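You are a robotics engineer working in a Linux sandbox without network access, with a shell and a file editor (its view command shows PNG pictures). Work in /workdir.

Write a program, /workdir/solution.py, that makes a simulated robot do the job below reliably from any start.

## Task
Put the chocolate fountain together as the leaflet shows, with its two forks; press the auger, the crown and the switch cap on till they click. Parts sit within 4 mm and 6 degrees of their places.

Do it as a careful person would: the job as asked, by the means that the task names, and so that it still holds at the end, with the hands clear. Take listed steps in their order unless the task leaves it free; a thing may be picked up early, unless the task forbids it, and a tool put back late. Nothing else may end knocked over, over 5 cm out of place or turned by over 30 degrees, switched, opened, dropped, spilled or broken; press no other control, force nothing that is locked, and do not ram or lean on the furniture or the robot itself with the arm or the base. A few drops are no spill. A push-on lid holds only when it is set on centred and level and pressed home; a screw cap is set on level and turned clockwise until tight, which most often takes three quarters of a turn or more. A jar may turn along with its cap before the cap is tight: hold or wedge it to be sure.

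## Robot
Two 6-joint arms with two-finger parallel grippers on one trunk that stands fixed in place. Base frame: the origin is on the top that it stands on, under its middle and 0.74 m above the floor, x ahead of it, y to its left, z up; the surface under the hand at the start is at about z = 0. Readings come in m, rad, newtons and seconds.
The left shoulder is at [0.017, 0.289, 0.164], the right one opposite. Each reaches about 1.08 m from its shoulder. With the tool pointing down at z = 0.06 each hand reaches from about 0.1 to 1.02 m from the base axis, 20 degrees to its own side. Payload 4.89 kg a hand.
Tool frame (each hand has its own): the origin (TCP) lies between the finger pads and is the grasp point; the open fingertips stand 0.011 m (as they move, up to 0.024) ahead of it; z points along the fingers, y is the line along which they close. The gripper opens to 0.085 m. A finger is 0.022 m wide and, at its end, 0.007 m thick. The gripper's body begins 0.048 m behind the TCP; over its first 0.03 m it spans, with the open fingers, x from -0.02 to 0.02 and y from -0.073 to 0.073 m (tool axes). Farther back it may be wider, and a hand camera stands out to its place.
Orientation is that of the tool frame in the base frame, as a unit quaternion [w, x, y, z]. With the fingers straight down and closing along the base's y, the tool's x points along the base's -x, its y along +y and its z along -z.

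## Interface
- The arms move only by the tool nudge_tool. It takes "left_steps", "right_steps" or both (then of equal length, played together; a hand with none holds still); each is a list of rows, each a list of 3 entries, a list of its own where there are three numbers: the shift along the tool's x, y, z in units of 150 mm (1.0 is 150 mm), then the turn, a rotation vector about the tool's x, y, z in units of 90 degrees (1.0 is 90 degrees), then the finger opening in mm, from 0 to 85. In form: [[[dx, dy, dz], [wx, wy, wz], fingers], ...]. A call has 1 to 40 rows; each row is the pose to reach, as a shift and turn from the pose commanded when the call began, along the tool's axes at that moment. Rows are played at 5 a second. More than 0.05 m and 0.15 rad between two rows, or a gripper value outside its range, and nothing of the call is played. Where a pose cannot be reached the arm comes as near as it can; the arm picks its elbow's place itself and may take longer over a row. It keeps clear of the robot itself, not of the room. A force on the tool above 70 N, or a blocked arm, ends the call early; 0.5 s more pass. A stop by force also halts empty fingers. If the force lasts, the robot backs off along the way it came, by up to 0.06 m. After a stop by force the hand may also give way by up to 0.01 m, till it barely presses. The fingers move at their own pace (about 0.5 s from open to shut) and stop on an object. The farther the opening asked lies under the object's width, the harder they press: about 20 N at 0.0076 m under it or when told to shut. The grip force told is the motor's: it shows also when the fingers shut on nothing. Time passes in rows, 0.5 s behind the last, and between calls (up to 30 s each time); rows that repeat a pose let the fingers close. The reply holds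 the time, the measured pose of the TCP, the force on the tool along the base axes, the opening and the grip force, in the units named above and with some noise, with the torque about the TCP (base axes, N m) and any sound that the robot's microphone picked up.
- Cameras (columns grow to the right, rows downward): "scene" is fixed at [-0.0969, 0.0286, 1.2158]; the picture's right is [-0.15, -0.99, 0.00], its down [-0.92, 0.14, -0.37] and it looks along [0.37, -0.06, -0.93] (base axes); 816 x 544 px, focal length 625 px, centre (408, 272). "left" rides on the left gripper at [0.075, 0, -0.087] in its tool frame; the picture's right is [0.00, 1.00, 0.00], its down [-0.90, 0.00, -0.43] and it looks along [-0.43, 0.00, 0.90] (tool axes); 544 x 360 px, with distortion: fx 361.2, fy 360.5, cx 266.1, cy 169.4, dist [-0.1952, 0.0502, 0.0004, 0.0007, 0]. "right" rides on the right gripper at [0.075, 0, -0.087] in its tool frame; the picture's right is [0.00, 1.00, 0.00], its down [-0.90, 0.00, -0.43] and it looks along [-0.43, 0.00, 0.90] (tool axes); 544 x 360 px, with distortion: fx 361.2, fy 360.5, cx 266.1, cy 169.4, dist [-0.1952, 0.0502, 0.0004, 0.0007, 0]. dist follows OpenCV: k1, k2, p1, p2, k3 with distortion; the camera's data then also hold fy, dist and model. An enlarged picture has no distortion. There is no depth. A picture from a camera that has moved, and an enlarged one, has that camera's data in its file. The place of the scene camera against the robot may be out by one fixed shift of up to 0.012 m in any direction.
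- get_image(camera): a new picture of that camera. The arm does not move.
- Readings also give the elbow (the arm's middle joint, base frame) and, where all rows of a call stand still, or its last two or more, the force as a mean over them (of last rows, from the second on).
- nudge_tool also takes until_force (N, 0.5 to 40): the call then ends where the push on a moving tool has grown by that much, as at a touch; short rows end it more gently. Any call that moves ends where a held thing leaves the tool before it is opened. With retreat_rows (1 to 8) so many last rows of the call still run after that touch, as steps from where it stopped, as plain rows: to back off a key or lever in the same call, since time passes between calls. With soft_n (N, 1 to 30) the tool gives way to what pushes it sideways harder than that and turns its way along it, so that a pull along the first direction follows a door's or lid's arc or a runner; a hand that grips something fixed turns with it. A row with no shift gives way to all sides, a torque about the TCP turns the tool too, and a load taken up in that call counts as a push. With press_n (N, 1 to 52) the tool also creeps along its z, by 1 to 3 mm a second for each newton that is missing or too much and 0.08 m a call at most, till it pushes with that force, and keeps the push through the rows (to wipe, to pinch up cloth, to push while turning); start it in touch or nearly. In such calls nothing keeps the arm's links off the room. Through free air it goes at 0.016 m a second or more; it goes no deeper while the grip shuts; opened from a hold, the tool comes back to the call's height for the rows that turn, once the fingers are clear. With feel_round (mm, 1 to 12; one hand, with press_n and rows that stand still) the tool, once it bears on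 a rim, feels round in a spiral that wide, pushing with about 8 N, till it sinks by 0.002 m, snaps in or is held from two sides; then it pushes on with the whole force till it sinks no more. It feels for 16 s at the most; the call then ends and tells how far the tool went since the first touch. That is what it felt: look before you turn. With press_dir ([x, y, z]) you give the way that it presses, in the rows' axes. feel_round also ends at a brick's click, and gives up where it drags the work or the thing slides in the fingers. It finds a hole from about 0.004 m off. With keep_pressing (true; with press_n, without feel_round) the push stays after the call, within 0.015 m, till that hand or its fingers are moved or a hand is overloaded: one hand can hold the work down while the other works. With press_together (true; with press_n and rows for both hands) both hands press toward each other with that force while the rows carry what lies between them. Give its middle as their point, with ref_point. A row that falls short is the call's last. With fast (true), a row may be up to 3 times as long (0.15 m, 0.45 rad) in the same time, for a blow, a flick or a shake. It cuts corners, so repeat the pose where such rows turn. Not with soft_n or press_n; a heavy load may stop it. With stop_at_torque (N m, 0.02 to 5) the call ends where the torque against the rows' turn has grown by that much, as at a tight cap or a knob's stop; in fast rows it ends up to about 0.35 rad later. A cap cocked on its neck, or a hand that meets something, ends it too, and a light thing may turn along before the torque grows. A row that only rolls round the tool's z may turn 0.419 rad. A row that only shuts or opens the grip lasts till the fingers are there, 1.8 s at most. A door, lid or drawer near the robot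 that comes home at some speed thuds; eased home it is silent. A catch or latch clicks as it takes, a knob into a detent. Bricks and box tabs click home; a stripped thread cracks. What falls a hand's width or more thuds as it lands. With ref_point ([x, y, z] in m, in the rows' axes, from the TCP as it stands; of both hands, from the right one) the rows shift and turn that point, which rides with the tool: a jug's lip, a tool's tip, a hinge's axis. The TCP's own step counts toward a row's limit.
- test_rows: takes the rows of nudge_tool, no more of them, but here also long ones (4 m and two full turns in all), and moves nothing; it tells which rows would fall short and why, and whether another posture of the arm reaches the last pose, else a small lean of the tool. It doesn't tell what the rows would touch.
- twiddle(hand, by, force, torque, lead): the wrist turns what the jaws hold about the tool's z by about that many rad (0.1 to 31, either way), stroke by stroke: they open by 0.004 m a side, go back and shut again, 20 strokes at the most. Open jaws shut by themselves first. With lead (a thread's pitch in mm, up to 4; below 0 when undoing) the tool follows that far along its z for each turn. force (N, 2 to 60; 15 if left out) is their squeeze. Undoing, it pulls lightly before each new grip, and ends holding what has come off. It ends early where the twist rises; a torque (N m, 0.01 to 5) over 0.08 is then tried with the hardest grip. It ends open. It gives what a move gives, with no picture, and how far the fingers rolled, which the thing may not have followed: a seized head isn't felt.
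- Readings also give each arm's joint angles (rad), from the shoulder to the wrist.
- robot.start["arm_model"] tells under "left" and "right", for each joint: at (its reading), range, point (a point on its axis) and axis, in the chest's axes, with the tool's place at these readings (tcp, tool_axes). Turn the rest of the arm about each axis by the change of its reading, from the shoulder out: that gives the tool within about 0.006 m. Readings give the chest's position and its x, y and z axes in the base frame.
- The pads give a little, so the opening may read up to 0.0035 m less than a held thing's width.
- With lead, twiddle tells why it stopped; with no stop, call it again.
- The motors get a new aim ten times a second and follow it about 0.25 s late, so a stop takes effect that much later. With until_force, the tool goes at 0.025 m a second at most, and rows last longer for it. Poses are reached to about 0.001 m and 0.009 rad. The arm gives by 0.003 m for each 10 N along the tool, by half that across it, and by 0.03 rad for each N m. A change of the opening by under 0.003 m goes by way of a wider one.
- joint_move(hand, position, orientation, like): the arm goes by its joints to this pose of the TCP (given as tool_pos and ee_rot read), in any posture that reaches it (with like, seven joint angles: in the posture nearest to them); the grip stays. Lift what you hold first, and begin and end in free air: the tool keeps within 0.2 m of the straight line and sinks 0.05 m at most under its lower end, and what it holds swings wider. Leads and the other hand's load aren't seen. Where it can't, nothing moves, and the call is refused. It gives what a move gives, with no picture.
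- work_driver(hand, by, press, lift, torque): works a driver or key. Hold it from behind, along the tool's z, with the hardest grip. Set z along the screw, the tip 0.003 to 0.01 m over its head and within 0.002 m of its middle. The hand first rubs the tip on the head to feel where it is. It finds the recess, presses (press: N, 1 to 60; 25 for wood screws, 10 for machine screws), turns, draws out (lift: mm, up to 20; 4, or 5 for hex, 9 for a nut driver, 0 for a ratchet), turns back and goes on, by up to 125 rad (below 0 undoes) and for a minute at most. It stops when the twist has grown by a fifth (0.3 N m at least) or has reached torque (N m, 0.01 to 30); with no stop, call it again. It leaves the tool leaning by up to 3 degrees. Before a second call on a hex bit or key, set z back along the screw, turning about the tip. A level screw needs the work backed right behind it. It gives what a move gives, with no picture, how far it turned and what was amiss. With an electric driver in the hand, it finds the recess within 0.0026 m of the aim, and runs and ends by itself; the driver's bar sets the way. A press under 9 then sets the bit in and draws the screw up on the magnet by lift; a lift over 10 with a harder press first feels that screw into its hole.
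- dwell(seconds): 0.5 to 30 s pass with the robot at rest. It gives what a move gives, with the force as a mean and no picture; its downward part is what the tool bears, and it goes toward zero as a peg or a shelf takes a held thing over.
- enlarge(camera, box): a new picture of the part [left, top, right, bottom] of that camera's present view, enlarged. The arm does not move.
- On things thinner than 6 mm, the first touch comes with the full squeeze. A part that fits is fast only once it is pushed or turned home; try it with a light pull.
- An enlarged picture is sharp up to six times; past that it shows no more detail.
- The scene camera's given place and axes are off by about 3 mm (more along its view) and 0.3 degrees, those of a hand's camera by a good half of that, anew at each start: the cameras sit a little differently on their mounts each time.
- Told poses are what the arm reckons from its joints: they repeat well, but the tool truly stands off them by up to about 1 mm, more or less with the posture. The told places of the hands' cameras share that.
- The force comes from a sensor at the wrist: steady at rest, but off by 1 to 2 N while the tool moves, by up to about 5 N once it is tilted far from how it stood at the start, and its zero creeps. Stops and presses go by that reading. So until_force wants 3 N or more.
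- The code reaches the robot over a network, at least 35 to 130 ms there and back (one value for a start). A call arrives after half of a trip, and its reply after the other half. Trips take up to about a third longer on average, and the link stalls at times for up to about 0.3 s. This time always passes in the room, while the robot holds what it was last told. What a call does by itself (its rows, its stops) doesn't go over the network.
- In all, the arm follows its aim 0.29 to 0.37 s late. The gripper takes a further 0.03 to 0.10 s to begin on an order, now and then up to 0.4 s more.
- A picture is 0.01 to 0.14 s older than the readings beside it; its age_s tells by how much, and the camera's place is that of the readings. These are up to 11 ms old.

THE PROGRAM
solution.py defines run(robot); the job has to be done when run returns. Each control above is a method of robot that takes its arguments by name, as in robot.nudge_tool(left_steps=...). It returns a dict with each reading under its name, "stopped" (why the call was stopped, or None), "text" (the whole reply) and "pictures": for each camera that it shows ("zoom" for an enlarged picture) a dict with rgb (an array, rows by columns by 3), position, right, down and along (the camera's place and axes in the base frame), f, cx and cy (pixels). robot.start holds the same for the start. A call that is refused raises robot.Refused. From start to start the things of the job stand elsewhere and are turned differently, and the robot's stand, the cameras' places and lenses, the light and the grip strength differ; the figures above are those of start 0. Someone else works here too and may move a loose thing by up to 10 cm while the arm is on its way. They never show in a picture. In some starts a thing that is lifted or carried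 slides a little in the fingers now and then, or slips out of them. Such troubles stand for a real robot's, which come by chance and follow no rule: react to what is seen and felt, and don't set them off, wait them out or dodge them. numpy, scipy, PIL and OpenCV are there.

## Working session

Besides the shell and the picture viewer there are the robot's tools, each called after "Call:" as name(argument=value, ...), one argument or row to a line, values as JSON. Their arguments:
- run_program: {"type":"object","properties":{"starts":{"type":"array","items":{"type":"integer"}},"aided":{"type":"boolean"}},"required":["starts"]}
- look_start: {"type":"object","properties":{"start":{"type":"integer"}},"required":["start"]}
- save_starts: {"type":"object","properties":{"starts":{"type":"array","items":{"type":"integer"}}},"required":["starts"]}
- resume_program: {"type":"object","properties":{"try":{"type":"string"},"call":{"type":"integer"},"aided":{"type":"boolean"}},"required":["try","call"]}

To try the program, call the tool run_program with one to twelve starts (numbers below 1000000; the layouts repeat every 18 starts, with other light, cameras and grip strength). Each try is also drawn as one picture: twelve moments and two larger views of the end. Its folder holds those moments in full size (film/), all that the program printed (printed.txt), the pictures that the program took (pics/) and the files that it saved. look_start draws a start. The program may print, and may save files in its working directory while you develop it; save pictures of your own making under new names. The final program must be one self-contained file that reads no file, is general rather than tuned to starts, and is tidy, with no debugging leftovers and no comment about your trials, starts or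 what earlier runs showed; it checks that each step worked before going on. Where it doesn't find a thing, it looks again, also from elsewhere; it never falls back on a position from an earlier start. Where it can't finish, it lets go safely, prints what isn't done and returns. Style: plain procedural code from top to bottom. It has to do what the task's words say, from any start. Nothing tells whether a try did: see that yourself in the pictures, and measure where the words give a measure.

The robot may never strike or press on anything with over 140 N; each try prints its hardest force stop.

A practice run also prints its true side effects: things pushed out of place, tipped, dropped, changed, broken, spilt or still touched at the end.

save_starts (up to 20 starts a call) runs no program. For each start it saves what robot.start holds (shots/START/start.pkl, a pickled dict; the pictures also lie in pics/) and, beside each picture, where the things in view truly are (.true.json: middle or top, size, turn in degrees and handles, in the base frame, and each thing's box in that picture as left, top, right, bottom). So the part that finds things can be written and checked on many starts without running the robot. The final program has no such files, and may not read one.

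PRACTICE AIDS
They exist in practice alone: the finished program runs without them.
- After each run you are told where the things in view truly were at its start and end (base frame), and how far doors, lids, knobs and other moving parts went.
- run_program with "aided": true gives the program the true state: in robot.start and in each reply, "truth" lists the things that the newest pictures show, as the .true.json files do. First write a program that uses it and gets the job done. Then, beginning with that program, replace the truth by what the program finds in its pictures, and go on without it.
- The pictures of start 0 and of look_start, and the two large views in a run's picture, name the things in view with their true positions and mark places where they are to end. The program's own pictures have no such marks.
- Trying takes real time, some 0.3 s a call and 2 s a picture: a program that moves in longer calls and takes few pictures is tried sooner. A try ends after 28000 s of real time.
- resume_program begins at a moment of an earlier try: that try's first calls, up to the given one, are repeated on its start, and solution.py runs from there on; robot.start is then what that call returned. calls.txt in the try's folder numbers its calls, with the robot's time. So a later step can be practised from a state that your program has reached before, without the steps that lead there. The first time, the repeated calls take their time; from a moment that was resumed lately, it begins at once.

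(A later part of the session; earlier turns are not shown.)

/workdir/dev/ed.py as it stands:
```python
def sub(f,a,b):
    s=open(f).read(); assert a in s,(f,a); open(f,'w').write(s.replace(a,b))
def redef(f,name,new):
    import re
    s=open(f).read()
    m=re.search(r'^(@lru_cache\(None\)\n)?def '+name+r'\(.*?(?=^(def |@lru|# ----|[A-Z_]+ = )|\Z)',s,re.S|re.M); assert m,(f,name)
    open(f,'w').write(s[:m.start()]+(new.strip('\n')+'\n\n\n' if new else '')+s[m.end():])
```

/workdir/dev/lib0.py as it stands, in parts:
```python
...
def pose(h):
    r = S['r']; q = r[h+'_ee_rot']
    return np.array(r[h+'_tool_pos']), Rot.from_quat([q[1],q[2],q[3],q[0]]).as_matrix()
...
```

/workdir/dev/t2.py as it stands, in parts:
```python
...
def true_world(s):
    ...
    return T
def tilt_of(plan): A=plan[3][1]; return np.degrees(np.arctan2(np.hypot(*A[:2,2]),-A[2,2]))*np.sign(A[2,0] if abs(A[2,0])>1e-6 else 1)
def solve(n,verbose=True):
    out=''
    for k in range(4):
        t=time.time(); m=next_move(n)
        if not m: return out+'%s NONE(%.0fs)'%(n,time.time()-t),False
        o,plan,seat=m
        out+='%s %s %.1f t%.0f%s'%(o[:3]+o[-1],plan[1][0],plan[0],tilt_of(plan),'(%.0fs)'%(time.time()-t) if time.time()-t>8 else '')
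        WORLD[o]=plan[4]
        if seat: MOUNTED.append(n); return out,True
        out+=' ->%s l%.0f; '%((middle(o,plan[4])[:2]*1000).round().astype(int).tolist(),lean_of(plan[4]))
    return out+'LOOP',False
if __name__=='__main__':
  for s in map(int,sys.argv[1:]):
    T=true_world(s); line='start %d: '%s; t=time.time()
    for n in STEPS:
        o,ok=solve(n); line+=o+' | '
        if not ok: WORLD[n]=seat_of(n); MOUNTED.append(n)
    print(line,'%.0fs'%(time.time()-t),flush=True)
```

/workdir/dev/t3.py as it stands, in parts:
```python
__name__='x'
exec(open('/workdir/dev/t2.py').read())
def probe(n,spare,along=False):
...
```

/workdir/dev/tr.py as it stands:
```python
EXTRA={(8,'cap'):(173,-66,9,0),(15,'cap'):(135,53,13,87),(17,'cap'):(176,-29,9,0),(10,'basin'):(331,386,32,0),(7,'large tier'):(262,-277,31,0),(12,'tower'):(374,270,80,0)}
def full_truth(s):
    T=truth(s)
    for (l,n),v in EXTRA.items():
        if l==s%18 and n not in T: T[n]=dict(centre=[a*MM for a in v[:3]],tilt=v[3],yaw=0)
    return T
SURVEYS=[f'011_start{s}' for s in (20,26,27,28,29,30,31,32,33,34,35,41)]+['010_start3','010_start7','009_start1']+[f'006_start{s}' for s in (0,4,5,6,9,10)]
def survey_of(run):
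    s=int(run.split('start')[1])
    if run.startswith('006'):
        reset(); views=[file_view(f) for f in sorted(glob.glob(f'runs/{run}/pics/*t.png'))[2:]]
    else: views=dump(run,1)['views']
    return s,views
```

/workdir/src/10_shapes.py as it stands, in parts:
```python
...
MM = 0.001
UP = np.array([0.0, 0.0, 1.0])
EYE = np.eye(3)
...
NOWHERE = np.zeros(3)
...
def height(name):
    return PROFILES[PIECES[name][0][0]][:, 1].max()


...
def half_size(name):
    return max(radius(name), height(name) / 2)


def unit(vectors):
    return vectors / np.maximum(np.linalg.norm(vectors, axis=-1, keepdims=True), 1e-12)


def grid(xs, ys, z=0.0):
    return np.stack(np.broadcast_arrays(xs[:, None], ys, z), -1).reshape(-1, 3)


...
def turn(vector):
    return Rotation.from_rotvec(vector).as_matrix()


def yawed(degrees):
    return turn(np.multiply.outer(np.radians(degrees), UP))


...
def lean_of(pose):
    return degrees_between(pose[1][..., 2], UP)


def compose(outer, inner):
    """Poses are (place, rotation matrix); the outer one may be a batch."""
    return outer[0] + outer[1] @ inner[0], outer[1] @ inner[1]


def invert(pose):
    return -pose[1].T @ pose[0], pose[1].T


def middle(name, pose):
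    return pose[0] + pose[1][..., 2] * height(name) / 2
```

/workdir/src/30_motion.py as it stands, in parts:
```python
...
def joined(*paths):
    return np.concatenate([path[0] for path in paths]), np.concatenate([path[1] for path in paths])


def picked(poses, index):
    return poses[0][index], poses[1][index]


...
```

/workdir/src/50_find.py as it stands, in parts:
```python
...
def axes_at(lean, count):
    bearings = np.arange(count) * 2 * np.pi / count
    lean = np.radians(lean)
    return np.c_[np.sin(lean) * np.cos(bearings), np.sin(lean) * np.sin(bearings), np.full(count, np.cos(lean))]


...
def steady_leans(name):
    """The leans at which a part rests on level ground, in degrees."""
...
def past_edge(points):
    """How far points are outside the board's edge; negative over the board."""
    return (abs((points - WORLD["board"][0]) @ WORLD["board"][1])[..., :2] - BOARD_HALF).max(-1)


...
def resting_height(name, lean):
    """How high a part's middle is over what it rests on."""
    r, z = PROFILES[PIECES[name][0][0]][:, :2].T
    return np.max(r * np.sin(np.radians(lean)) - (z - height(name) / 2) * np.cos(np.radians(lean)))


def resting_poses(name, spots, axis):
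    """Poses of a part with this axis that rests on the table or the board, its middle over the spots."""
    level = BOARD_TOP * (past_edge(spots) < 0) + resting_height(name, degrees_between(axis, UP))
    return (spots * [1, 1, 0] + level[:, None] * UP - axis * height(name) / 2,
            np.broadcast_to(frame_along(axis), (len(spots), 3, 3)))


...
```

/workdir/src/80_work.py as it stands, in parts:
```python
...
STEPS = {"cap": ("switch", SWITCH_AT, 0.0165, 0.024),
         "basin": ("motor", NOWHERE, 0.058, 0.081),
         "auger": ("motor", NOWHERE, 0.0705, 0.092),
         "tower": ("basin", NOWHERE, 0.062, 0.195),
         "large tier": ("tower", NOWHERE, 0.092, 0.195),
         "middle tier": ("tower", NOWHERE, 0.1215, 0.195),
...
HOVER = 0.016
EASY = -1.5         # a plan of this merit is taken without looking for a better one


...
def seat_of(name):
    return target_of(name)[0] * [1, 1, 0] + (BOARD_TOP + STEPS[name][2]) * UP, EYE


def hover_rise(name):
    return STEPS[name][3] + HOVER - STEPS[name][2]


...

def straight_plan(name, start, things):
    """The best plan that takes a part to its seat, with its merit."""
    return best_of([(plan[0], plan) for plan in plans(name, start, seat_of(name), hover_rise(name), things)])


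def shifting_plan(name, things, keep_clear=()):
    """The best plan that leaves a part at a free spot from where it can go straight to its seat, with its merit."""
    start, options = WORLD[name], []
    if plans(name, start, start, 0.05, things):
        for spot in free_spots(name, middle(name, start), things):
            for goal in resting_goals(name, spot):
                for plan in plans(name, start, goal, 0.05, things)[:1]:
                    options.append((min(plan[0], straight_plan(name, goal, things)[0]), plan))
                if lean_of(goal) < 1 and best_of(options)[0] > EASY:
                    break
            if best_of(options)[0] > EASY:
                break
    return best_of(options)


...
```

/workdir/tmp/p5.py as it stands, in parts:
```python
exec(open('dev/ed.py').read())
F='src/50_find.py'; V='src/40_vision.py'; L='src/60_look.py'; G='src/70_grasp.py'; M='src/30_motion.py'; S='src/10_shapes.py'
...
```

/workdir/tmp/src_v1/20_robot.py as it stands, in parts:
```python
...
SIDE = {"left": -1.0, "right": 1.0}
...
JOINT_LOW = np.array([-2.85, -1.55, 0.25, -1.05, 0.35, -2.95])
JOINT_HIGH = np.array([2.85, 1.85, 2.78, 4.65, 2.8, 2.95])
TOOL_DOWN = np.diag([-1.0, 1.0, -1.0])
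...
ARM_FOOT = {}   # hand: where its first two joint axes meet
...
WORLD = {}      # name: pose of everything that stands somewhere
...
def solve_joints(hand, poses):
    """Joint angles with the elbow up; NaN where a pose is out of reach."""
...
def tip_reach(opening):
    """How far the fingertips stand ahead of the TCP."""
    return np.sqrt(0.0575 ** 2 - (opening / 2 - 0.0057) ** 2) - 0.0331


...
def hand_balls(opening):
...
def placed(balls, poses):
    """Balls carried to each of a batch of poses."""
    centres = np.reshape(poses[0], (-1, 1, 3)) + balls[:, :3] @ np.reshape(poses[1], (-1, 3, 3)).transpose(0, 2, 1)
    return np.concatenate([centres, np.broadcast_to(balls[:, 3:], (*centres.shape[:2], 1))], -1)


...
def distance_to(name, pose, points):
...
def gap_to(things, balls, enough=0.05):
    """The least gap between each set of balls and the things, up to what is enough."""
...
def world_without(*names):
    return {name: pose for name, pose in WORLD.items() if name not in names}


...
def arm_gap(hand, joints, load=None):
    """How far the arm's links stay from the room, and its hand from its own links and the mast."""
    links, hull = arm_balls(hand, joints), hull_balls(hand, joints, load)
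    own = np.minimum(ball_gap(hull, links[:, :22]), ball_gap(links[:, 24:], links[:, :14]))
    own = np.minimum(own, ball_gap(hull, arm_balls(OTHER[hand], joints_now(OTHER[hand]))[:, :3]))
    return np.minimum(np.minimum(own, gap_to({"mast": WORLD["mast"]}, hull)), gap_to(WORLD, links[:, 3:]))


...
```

```bash
cd /workdir; kill -- -$(cat /tmp/bash_jobs.1000/8f7e545c07f0/pid); cat > src/70_grasp.py <<'EOF'
# ---------------------------------------------------------------------------
# Choosing grasps
# ---------------------------------------------------------------------------

# The bands that the pads may hold, as (radius, from height, to height) in mm.
BANDS = {"cap": [(13, 0, 14.7)], "basin": [(26.4, 4, 28.5)], "auger": [(4, 104, 125)],
         "tower": [(14.5, 100, 130), (17, 71, 100), (19.5, 42, 71)], "large tier": [(24.1, 18.3, 32)],
         "middle tier": [(21.7, 18.3, 32)], "small tier": [(19.2, 18.3, 32)], "crown": [(25, 22, 23)],
         "green fork": [(6, 84, 118)], "yellow fork": [(6, 84, 118)]}
BEST_TILT = {"basin": 20, "large tier": 40, "middle tier": 30, "small tier": 30}
SPARE = 0.012       # how much wider than a part the fingers open
SPINS = yawed(np.arange(0, 360, 10))
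GROUND = ("table", "board", "base")
SHUNNED = []        # tool poses at which a grasp has failed


@lru_cache(None)
def grasps(name):
    """Ways to hold a part, the best first: their merits, widths and the tool's poses in the part's frame."""
    found = []
    for band, (r, low, high) in enumerate(np.array(BANDS[name]) * MM):
        tip, touch = tip_reach(2 * r), np.linspace(low, high, 15)[:, None] * UP
        aims = np.array([(x * MM, 0, tip - depth * MM) for x in range(-8, 9, 2) for depth in range(2, 24, 2)])
        for tilt in range(-130, 131, 10):
            axes = TOOL_DOWN @ turn([0, np.radians(tilt), 0])
            places = (low + high) / 2 * UP - aims @ axes.T
            x, _, z = ((touch - places[:, None]) @ axes).transpose(2, 0, 1)
            inside = np.minimum(0.011 - abs(x), np.minimum(tip - z, z - tip + 0.035))
            balls = placed(hand_balls(round(2 * r + 0.005, 3)), (places, np.broadcast_to(axes, (len(places), 3, 3))))
            gaps = gap_to({name: (NOWHERE, EYE)}, balls)
            merits = (np.minimum((inside > MM).mean(1) * (high - low), 0.022) / 0.012
                      + np.minimum(inside.max(1), 0.007) / 0.005 + aims[:, 2] / 0.1 - abs(aims[:, 0]) / 0.04
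                      + np.minimum(gaps / 0.002 - 1.2, 0) - abs(tilt - BEST_TILT.get(name, 0)) / 60 - 0.3 * band)
            merits[(gaps < 1.4 * MM) | (inside.max(1) < 4 * MM)] = -np.inf
            chosen = {np.argmax(merits)}
            for lean in steady_leans(name)[:2]:
                upward = turn([0, np.radians(lean), 0])[:, 2] * [np.sign(tilt), 1, 1]
                lowest = ((balls[..., :3] - height(name) / 2 * UP) @ upward - balls[..., 3]).min(1) + resting_height(name, lean)
                chosen |= {np.argmax(np.where(lowest > need, merits, -np.inf)) for need in (2.5 * MM, 4 * MM, 7 * MM)
                           if np.any(lowest > need)}
            found += [(merits[k], 2 * r, places[k], axes) for k in chosen if np.isfinite(merits[k])]
    merits, widths, places, axes = (np.array(column) for column in zip(*sorted(found, key=lambda grasp: -grasp[0])))
    return merits, widths, (places, axes)


def round_about(pose, tool):
    """The tool's poses for a grasp at every bearing round a part."""
    level = unit(np.cross(UP, pose[1][:, 2]) + 1e-9 * EYE[1])
    return compose((pose[0], np.stack([np.cross(level, pose[1][:, 2]), level, pose[1][:, 2]], -1) @ SPINS), tool)


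def lifted(pose, rise):
    return pose[0] + rise * UP, pose[1]


def ease(hands, poses, width, things, rise):
    """For each hand, how well it can come straight down to each pose and leave again; -inf if it can't."""
    joints = np.array([[solve_joints(hand, lifted(poses, up)) for up in (0, rise)] for hand in hands])
    solved = np.isfinite(joints).all((1, 3))
    corners = hand_balls(round(width, 3))[::5]
    usable = solved.any(0) & ((poses[0][:, 2:] + poses[1][:, 2] @ corners[:, :3].T - corners[:, 3]).min(1) > 0)
    gaps = np.full(len(usable), 0.015)
    for up, opening in [(0, width)] + [(up, width + SPARE) for up in np.linspace(0, rise, 2 + int(rise / 0.025))]:
        balls = placed(hand_balls(round(opening, 3)), lifted(picked(poses, usable), up))
        gaps[usable] = np.minimum(gaps[usable], np.minimum(
            gap_to({name: things[name] for name in things if name not in GROUND}, balls, 0.015),
            2 * gap_to({name: things[name] for name in things if name in GROUND}, balls, 0.008)))
        usable &= gaps > 0.003
    merits = np.full(solved.shape, -np.inf)
    for hand, angles, good, own_merits in zip(hands, joints, solved & usable, merits):
        if good.any():
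            room = np.minimum(*(arm_gap(hand, level[good]) for level in angles))
            margin = np.minimum(angles - JOINT_LOW, JOINT_HIGH - angles)[:, good].min((0, 2))
            own_merits[good] = np.where(room > 0.018, np.log(gaps[good] / 0.015) + 1.5 * np.log(np.maximum(room, MM) / 0.05)
                                        + np.minimum(margin, 0.5) - 0.5 - 0.15 * abs(angles[0, good, 5]), -np.inf)
    for place, axes in SHUNNED:
        merits -= 2 * ((np.linalg.norm(poses[0] - place, axis=1) < 0.02) & (np.abs(poses[1] - axes).max((1, 2)) < 0.45))
    return merits


def access(name, pose, things, rise=0.06, wanted=True):
    """The ease of the wanted grasps on a part in some pose, by hand, grasp and bearing."""
    _, widths, tools = grasps(name)
    merits = np.full((len(SIDE), len(widths), len(SPINS)), -np.inf)
    for width in np.unique(widths):
        alike = np.flatnonzero((widths == width) & wanted)
        for some in (alike[first:first + 20] for first in range(0, len(alike), 20)):
            poses = joined(*(round_about(pose, picked(tools, k)) for k in some))
            merits[:, some] = ease(SIDE, poses, width, things, rise).reshape(len(SIDE), len(some), -1)
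    return merits


def best_plan(name, takes, goal, puts):
    """The best way to bring a part from where it is to a goal, given its access at both."""
    merits, widths, tools = grasps(name)
    totals = merits[:, None] + takes + puts.max(2, keepdims=True)
    hand, grasp, spin = np.unravel_index(np.argmax(totals), totals.shape)
    tool = picked(round_about(WORLD[name], picked(tools, grasp)), spin)
    return {"merit": totals.max(), "name": name, "hand": list(SIDE)[hand], "width": widths[grasp],
            "tool": compose(invert(WORLD[name]), tool), "goal": goal}


def free_spots(name, centre, things):
    """A few level places on or beside the board with plenty of room, the better and nearer ones first."""
    spots = grid(np.arange(-0.26, 0.25, 0.02), np.arange(-0.5, 0.51, 0.02), 0.03) @ WORLD["board"][1].T + WORLD["board"][0]
    spots = spots[abs(past_edge(spots)) > half_size(name) + 0.005]
    room = np.min([distance_to(other, pose, spots) for other, pose in things.items() if other not in ("table", "board")]
                  + [np.linalg.norm((spots - foot)[:, :2], axis=1) - 0.13 for foot in ARM_FOOT.values()], 0)
    merits = np.where(room > half_size(name) + 0.012, np.minimum(room - half_size(name), 0.07), -np.inf)
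    merits += 0.03 * (past_edge(spots) < 0) - 0.05 * np.linalg.norm(spots - centre, axis=1)
    for _ in range(6):
        best = np.argmax(merits)
        if np.isfinite(merits[best]):
            yield spots[best]
        merits[np.linalg.norm(spots - spots[best], axis=1) < 0.12] = -np.inf


def resting_goals(name, spot):
    """The poses in which a part can be left at a spot, the upright one first."""
    axes = np.r_[[UP], axes_at(steady_leans(name)[1], 8)][("fork" in name):]
    return [picked(resting_poses(name, spot[None], axis), 0) for axis in axes]


EOF
python3 - <<'EOF'
exec(open('dev/ed.py').read())
W='src/80_work.py'
redef(W,'best_of','''
def possible(merits):
    """Which grasps can be reached at all."""
    return np.isfinite(merits).any((0, 2))


def best_of(plans):
    return max(plans, key=lambda plan: plan["merit"], default={"merit": -np.inf})
''')
redef(W,'straight_plan','''
def straight_plan(name, things):
    """The best plan that takes a part to its seat; the less good grasps are tried only if need be."""
    for wanted in (np.arange(len(grasps(name)[0])) < 16, True):
        takes = access(name, WORLD[name], things, wanted=wanted)
        plan = best_plan(name, takes, None, access(name, seat_of(name), things, hover_rise(name), possible(takes)))
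        if plan["merit"] > 0.5:
            break
    return plan
''')
redef(W,'shifting_plan','''
def shifting_plan(name, things):
    """The best plan that leaves a part at a free spot from where it can go straight to its seat."""
    takes, options = access(name, WORLD[name], things), []
    if possible(takes).any():
        at_seat = access(name, seat_of(name), things, hover_rise(name))
        for spot in free_spots(name, middle(name, WORLD[name]), things):
            for goal in resting_goals(name, spot):
                there = access(name, goal, things, wanted=possible(takes) | possible(at_seat))
                plan, onward = best_plan(name, takes, goal, there), best_plan(name, there, None, at_seat)["merit"]
                options.append(dict(plan, merit=0.8 * min(plan["merit"], onward) + 0.2 * max(plan["merit"], onward) - DETOUR))
                if best_of(options)["merit"] > EASY + 0.5:
                    return best_of(options)
    return best_of(options)
''')
redef(W,'next_move','''
def next_plan(name):
    """The plan to carry out now for a part: its goal is None if it leads to the seat.

    A part that can't go straight there is first put down in a better way, or a neighbour is moved aside."""
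    options = [straight_plan(name, world_without(name))]
    if best_of(options)["merit"] < EASY:
        options.append(shifting_plan(name, world_without(name)))
    apart = {other: np.linalg.norm(middle(other, WORLD[other]) - middle(name, WORLD[name])) - half_size(other)
             for other in loose_parts() if other in world_without(name)}
    for other in sorted(apart, key=lambda other: apart[other] + ("fork" in other)):
        if best_of(options)["merit"] < EASY - 1.5 and apart[other] < 0.15:
            takes = access(name, WORLD[name], world_without(name, other))
            gain = best_plan(name, takes, None, takes)["merit"] - DETOUR
            if gain > best_of(options)["merit"] + 1:
                plan = shifting_plan(other, world_without(other))
                options.append(dict(plan, merit=min(plan["merit"], gain)))
    return best_of(options) if np.isfinite(best_of(options)["merit"]) else None
''')
sub(W,"EASY = -1.5         # a plan of this merit is taken without looking for a better one\n","EASY = -1.2         # a plan of this merit is taken without looking for a better one\nDETOUR = 0.7        # what it costs in merit to put a part down on the way\n")
sub('dev/t2.py',"A=plan[3][1]","A=plan['tool'][1]")
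redef('dev/t2.py','solve','''
def solve(n,verbose=True):
    out=''
    for k in range(4):
        t=time.time(); plan=next_plan(n)
        if not plan: return out+'%s NONE(%.0fs)'%(n,time.time()-t),False
        o=plan['name']
        out+='%s %s %.1f t%.0f%s'%(o[:3]+o[-1],plan['hand'][0],plan['merit'],tilt_of(plan),'(%.0fs)'%(time.time()-t) if time.time()-t>5 else '')
        WORLD[o]=plan['goal'] or seat_of(n)
        if not plan['goal']: MOUNTED.append(n); return out,True
        out+=' ->%s l%.0f; '%((middle(o,plan['goal'])[:2]*1000).round().astype(int).tolist(),lean_of(plan['goal']))
    return out+'LOOP',False


if __name__=='__main__':
  for s in map(int,sys.argv[1:]):
    T=true_world(s); line='start %d: '%s; t=time.time()
    for n in STEPS:
        o,ok=solve(n); line+=o+' | '
        if not ok: WORLD[n]=seat_of(n); MOUNTED.append(n)
    print(line,'%.0fs'%(time.time()-t),flush=True)
''')
EOF
export OMP_NUM_THREADS=1 OPENBLAS_NUM_THREADS=1; timeout 500 python3 dev/t2.py 0 2 4 6 10 12 > tmp/o0 2>&1 & timeout 500 python3 dev/t2.py 5 9 13 15 14 16 8 17 > tmp/o1 2>&1; wait; cat tmp/o0 tmp/o1
```

```text
start 0: capp l 1.6 t0 | basn r 2.5 t20 | augr l 3.2 t0 | towr l 2.1 t0 | larr l 0.9 t40 | midr r 0.9 t30 | smar r 0.8 t30 | cron r -0.8 t0 | grek l 3.4 t0 | yelk l 3.4 t0 |  7s
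start 2: capp r 1.9 t0 | basn r 2.7 t20 | augr r 3.2 t0 | towr l 2.1 t0 | larr l 1.0 t40 | midr l 0.9 t30 | smar l 1.0 t30 | cron l 0.3 t50 | grek l 3.4 t0 | yelk r 3.4 t0 |  7s
start 4: capp r 1.9 t0 | basn r 2.5 t10 | augr r 3.2 t0 | towr l -0.7 t-110(7s) ->[313, 370] l95; towr l 0.5 t60 | larr l 1.0 t40 | midr l 0.9 t30 | smar r 0.9 t30 | cron r 1.4 t0 | grek r 3.4 t0 | yelk l 3.4 t0 |  14s
start 6: capp l 1.9 t0 | basn r 2.6 t20 | augr r 3.2 t0 | towr l -0.1 t-100 ->[413, 220] l95; towr l 1.0 t-30 | larr l 0.9 t40 | midr r 0.5 t40 | smar l 1.0 t30 | cron r 1.1 t0 | grek l 3.4 t0 | yelk r 3.4 t0 |  12s
start 10: capp r 1.9 t0 | basn l 2.5 t30 | augr r 3.2 t0 | towr l -0.3 t-90 ->[293, 300] l95; towr l 1.3 t-40 | larr r 1.0 t40 | midr l 0.9 t30 | smar r 1.0 t30 | cron r 1.4 t0 | grek l 3.4 t0 | yelk r 3.4 t0 |  12s
start 12: midr r -0.1 t30(10s) ->[433, 160] l0; midr l -0.1 t30(11s) ->[433, 160] l0; midr l -0.1 t30(11s) ->[433, 160] l0; midr l -0.1 t30(11s) ->[433, 160] l0; LOOP | basn r 2.6 t20 | augr r 3.2 t0 | towr r 2.1 t0 | larr l 0.9 t40 | midr l 0.9 t30 | smar r 1.0 t30 | cron l 1.4 t0 | grek l 3.4 t0 | yelk r 3.4 t0 |  48s
start 5: capp r 1.9 t0 | basn r 2.6 t10 | augr l 3.2 t0 | towr l 1.1 t-30 | larr r -0.3 t40 | midr l 0.8 t10 | smar l 0.8 t30 | cron r 1.4 t0 | grek l 3.4 t0 | yelk l 3.4 t0 |  9s
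start 9: capp r 1.8 t0 | basn r 2.6 t20 | augr r 3.2 t0 | towr l 2.0 t0 | larr r 1.0 t40 | midr l 0.9 t30 | smar l 1.0 t30 | cron l -0.9 t70 | grek l 3.4 t0 | yelk r 3.4 t0 |  6s
start 13: augr r -0.6 t0 ->[593, -400] l0; capp l 1.1 t0 | basn r 2.7 t20 | augr r 3.2 t0 | towr l 2.1 t0 | larr r 0.9 t40 | midr r 0.9 t30 | smar r 1.0 t30 | cron r 1.4 t0 | grek l 3.4 t0 | yelk r 3.4 t0 |  9s
start 15: cap NONE(0s) | basn r 2.6 t10 | augr r 3.2 t0 | towr l 2.1 t0 | larr r 1.0 t40 | midr l 0.9 t30 | smar l 1.0 t30 | cron l 1.4 t0 | grek l 3.4 t0 | yelk r 3.4 t0 |  6s
start 14: capp r 1.9 t0 | basn r 2.6 t30 | augr l 3.2 t0 | towr r 2.1 t0 | larr l 0.9 t40 | midr l 0.9 t30 | smar l 1.0 t30 | cron l -0.9 t60 | grek l 3.4 t0 | yelk l 3.4 t0 |  7s
start 16: capp l 1.7 t0 | basn r 2.5 t10 | augr r 3.2 t0 | towr l 2.1 t0 | larr r 0.9 t40 | midr l 0.9 t30 | smar r 1.0 t30 | cron l 1.4 t0 | grek l 3.4 t0 | yelk r 3.4 t0 |  6s
start 8: capp l 1.1 t0 | basn r 2.7 t10 | augr l 3.2 t0 | towr r 2.1 t0 | larr l 0.9 t40 | midr l 0.8 t10 | smar r 1.0 t30 | cron l 1.3 t10 | grek l 3.4 t0 | yelk r 3.4 t0 |  6s
start 17: capp l 1.2 t0 | basn r 2.7 t20 | augr r 3.2 t0 | towr l 2.1 t0 | larr l 0.8 t40 | midr l 0.9 t30 | smar r 1.0 t30 | cron l 1.0 t0 | grek l 3.4 t0 | yelk r 3.4 t0 |  6s
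```

```bash
cd /workdir; ls -la src dev tmp/src_v1; wc -l src/*.py; cat src/00*.py src/10_shapes.py
```

```text
dev:
total 108
drwxr-xr-x 2 agent agent 4096 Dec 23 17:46 .
drwxr-xr-x 9 agent agent 4096 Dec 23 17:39 ..
-rw-r--r-- 1 agent agent 1112 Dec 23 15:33 e1.py
-rw-r--r-- 1 agent agent 1600 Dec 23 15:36 e2.py
-rw-r--r-- 1 agent agent 1730 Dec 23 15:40 e3.py
-rw-r--r-- 1 agent agent 1125 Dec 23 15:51 e4.py
-rw-r--r-- 1 agent agent  931 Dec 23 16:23 e5.py
-rw-r--r-- 1 agent agent  140 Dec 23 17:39 e6.py
-rw-r--r-- 1 agent agent  373 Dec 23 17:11 ed.py
-rw-r--r-- 1 agent agent 5527 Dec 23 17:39 hook.py
-rw-r--r-- 1 agent agent 1535 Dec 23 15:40 kin.py
-rw-r--r-- 1 agent agent 2800 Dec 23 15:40 lib0.py
-rw-r--r-- 1 agent agent 4203 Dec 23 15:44 meas.py
-rw-r--r-- 1 agent agent 2358 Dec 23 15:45 meas2.py
-rw-r--r-- 1 agent agent 1815 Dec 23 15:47 meas3.py
-rwxr-xr-x 1 agent agent  126 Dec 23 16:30 mk.sh
-rw-r--r-- 1 agent agent  832 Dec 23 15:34 mont.py
-rw-r--r-- 1 agent agent 3964 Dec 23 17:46 off.py
-rw-r--r-- 1 agent agent  403 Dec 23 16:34 show.py
-rw-r--r-- 1 agent agent 1186 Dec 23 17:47 t1.py
-rw-r--r-- 1 agent agent 2043 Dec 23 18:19 t2.py
-rw-r--r-- 1 agent agent 1150 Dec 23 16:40 t3.py
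-rw-r--r-- 1 agent agent 1319 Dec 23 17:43 t4.py
-rw-r--r-- 1 agent agent  427 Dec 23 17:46 t5.py
-rw-r--r-- 1 agent agent  735 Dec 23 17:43 tr.py

src:
total 100
drwxr-xr-x 2 agent agent  4096 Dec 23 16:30 .
drwxr-xr-x 9 agent agent  4096 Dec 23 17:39 ..
-rw-r--r-- 1 agent agent  6273 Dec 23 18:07 10_shapes.py
-rw-r--r-- 1 agent agent 11420 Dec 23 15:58 20_robot.py
-rw-r--r-- 1 agent agent  7475 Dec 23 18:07 30_motion.py
-rw-r--r-- 1 agent agent 22579 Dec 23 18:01 40_vision.py
-rw-r--r-- 1 agent agent 10847 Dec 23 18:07 50_find.py
-rw-r--r-- 1 agent agent 10567 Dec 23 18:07 60_look.py
-rw-r--r-- 1 agent agent  7447 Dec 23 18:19 70_grasp.py
-rw-r--r-- 1 agent agent  4211 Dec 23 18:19 80_work.py

tmp/src_v1:
total 100
drwxr-xr-x 2 agent agent  4096 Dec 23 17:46 .
drwxr-xr-x 3 agent agent  4096 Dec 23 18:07 ..
-rw-r--r-- 1 agent agent  5890 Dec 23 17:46 10_shapes.py
-rw-r--r-- 1 agent agent 11420 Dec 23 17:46 20_robot.py
-rw-r--r-- 1 agent agent  7377 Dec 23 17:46 30_motion.py
-rw-r--r-- 1 agent agent 20881 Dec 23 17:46 40_vision.py
-rw-r--r-- 1 agent agent  9872 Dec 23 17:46 50_find.py
-rw-r--r-- 1 agent agent  8057 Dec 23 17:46 60_look.py
-rw-r--r-- 1 agent agent  5515 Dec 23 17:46 70_grasp.py
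-rw-r--r-- 1 agent agent  8903 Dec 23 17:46 80_work.py
  159 src/10_shapes.py
  220 src/20_robot.py
  173 src/30_motion.py
  408 src/40_vision.py
  211 src/50_find.py
  216 src/60_look.py
  123 src/70_grasp.py
   89 src/80_work.py
 1599 total
"""Puts the chocolate fountain together in the leaflet's order.

The hand cameras find every part by fitting its known outline to the edges in
the pictures.  A collision model of the arms and of what was found picks the
hand, the grasp and the way.  Each part is looked at again before it is taken,
while it is held and after it is let go.
"""
from functools import lru_cache
from itertools import islice

import cv2
import numpy as np
from scipy.spatial.transform import Rotation

MM = 0.001
UP = np.array([0.0, 0.0, 1.0])
EYE = np.eye(3)
RANDOM = np.random.default_rng(1)


# ---------------------------------------------------------------------------
# Shapes
# ---------------------------------------------------------------------------

def profile(*corners):
    """Cross-section of a round thing: corners as (radius mm, height mm, how well that rim shows).

    The last is negative for a rounded rim, which shows only where it is the thing's contour."""
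    return np.array(corners, float) * [MM, MM, 1.0]


def tier_profile(skirt, collar, bore):
    shoulder = collar + 0.6 * (skirt - collar)
    return profile((skirt - 3, 0, 0.3), (skirt, 0.3, 1), (skirt - 0.16 * (skirt - collar), 6.8, 0), (shoulder, 12.6, 0),
                   (collar + 0.3 * (skirt - collar), 16.3, 0), (collar, 18.3, 0.4), (collar, 32, 0.6),
                   (bore, 32, 1), (bore, 13, 1), (collar + 2, 13, 0), (shoulder - 1, 10, 0))


def box(low, high):
    """A convex body is a list of planes (normal, offset)."""
    return np.c_[np.r_[EYE, -EYE], np.r_[high, -np.array(low)]]


PROFILES = {
    "cap": profile((0, 10, 0), (3.4, 10, 0), (3.4, 0, 0.6), (13, 0, 1), (13, 14.7, -1), (12.3, 16, -1),
                   (11, 16.6, -1), (0, 17, 0)),
    "basin": profile((12.35, 0, 0.5), (62, 0, 0), (71, 7, 0.3), (80, 34, 1), (76, 34, 0.7), (68, 7, 0), (62, 4, 0),
                     (25, 4, 0), (25, 28.5, 0.7), (22.6, 28, 0.5), (22.6, 4, 0), (12.35, 4, 1)),
    "auger": profile((0, 11, 0), (4.4, 11, 0), (4.4, 0, 0.3), (11, 0, -1), (11.2, 101, 0), (4, 102, 0), (4, 123, -1),
                     (3.1, 124.6, 2), (0, 124.6, 0)),
    "tower": profile((12.3, 0, 0.5), (22, 0, 0.5), (22, 42, 1), (19.5, 42, 0), (19.5, 71, 1), (17, 71, 0),
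                     (17, 100, 1), (14.5, 100, 0), (14.5, 130, 1.5), (12.3, 130, 2)),
    "large tier": tier_profile(57.5, 24.1, 20.1),
    "middle tier": tier_profile(47.5, 21.7, 17.6),
    "small tier": tier_profile(37.5, 19.2, 15.1),
    "crown": profile((15.1, 0, 0.5), (18.7, 0, 0.4), (18.7, 11, 0.4), (25, 23, 1), (21.9, 23, 0.5), (15.9, 11, 0.5),
                     (6, 11, 1.5), (6, 8, 0.3), (15.1, 8, 0)),
    "fork": profile((0, 0, 0), (1.5, 0, 0), (1.5, 41, 0), (4.2, 42, -1), (4.4, 60, 0), (6, 80, 0), (6, 116, -2),
                    (5.5, 118, -2), (4.3, 119.2, -2), (0, 119.4, 0)),
    "holder": profile((0, 0, 0), (12.7, 0, 1), (12.7, 50, 1), (7, 50, 1), (5.5, 48, 0), (5.5, 1, 0), (0, 1, 0)),
    "motor": profile((0, 13, 0), (62, 13, 0.01), (63.3, 45, 0.15), (52, 58, 0.15), (11.8, 58, 2), (11.8, 68.2, 2),
                     (10.3, 70, 0), (4, 70, 1), (4, 80, 2), (3, 81, 0), (0, 81, 0)),
    "switch": profile((0, 13, 0), (16, 13.7, 2), (3, 13.8, 0), (3, 23, 1), (2, 24, 0), (0, 24, 0)),
    "sleeve": profile((5.5, 13, 0), (9.5, 13, 0.01), (9.5, 53, 0), (10.5, 53, 1), (10.5, 63, 1.5), (7.8, 63, 1),
                      (5.5, 60, 1)),
    "mast": profile((0, 0, 0), (52, 0, 0), (52, 95, 0), (0, 95, 0)),
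}
SWITCH_AT = np.array([0.0, 0.105, 0.0])
SLEEVE_AT = {"green fork": np.array([-0.024, -0.1075, 0.0]), "yellow fork": np.array([0.024, -0.1075, 0.0])}
NOWHERE = np.zeros(3)

# The round pieces of each thing, with their offsets in its frame.
PIECES = {name: [(name, NOWHERE)] for name in PROFILES}
PIECES["base"] = [("motor", NOWHERE), ("switch", SWITCH_AT)] + [("sleeve", at) for at in SLEEVE_AT.values()]
for colour in ("green", "yellow"):
    PIECES[colour + " fork"] = PIECES["fork"]
    PIECES[colour + " holder"] = PIECES["holder"]

BOARD_HALF = np.array([0.16, 0.37])
BOARD_TOP = 0.015
LEAFLET_HALF, LEAFLET_DEPTH, LEAFLET_HEIGHT = 0.21, 0.148, 0.263
BODIES = {
    "table": [np.array([[0, 0, 1, 0.0]])],
    "back wall": [np.array([[-1, 0, 0, 0.0]])],
    "side wall": [np.array([[0, -1, 0, 0.0]])],
    "board": [box([*-BOARD_HALF, -0.1], [*BOARD_HALF, BOARD_TOP])],
    "base": [box([-0.07, -0.132, -0.01], [0.07, 0.132, 0.013])],
    "leaflet": [np.r_[box([0, -LEAFLET_HALF, -0.1], [0.2, LEAFLET_HALF, LEAFLET_HEIGHT + 0.003]),
                      [[-0.871, 0, 0.491, 0.003]]]],
    "mast": [box([-0.12, -0.032, 0.085], [0.072, 0.032, 0.12]),
             np.array([[0.974, 0, 0.226, 0.046], [-0.974, 0, -0.226, -0.004], [0, 1, 0, 0.021], [0, -1, 0, 0.021],
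                       [0, 0, -1, -0.1]])],
}


def holder_of(name):
    return name.replace("fork", "holder")


def height(name):
    return PROFILES[PIECES[name][0][0]][:, 1].max()


def radius(name):
    return PROFILES[PIECES[name][0][0]][:, 0].max()


def half_size(name):
    return max(radius(name), height(name) / 2)


def unit(vectors):
    return vectors / np.maximum(np.linalg.norm(vectors, axis=-1, keepdims=True), 1e-12)


def grid(xs, ys, z=0.0):
    return np.stack(np.broadcast_arrays(xs[:, None], ys, z), -1).reshape(-1, 3)


def near_spots(centre, reach, step):
    offsets = np.arange(-reach, reach + step / 2, step)
    return grid(offsets, offsets) + centre * [1, 1, 0]


def turn(vector):
    return Rotation.from_rotvec(vector).as_matrix()


def yawed(degrees):
    return turn(np.multiply.outer(np.radians(degrees), UP))


def frame_along(axis):
    """The least turn that brings the vertical onto an axis."""
    pivot = np.cross(UP, axis) + [1e-9, 0, 0]
    return turn(unit(pivot) * np.arccos(np.clip(axis[..., 2:], -1, 1)))


def degrees_between(one, other):
    return np.degrees(np.arccos(np.clip(np.sum(one * other, -1), -1, 1)))


def lean_of(pose):
    return degrees_between(pose[1][..., 2], UP)


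def compose(outer, inner):
    """Poses are (place, rotation matrix); the outer one may be a batch."""
    return outer[0] + outer[1] @ inner[0], outer[1] @ inner[1]


def invert(pose):
    return -pose[1].T @ pose[0], pose[1].T


def middle(name, pose):
    return pose[0] + pose[1][..., 2] * height(name) / 2

cat: 'src/00*.py': No such file or directory
```

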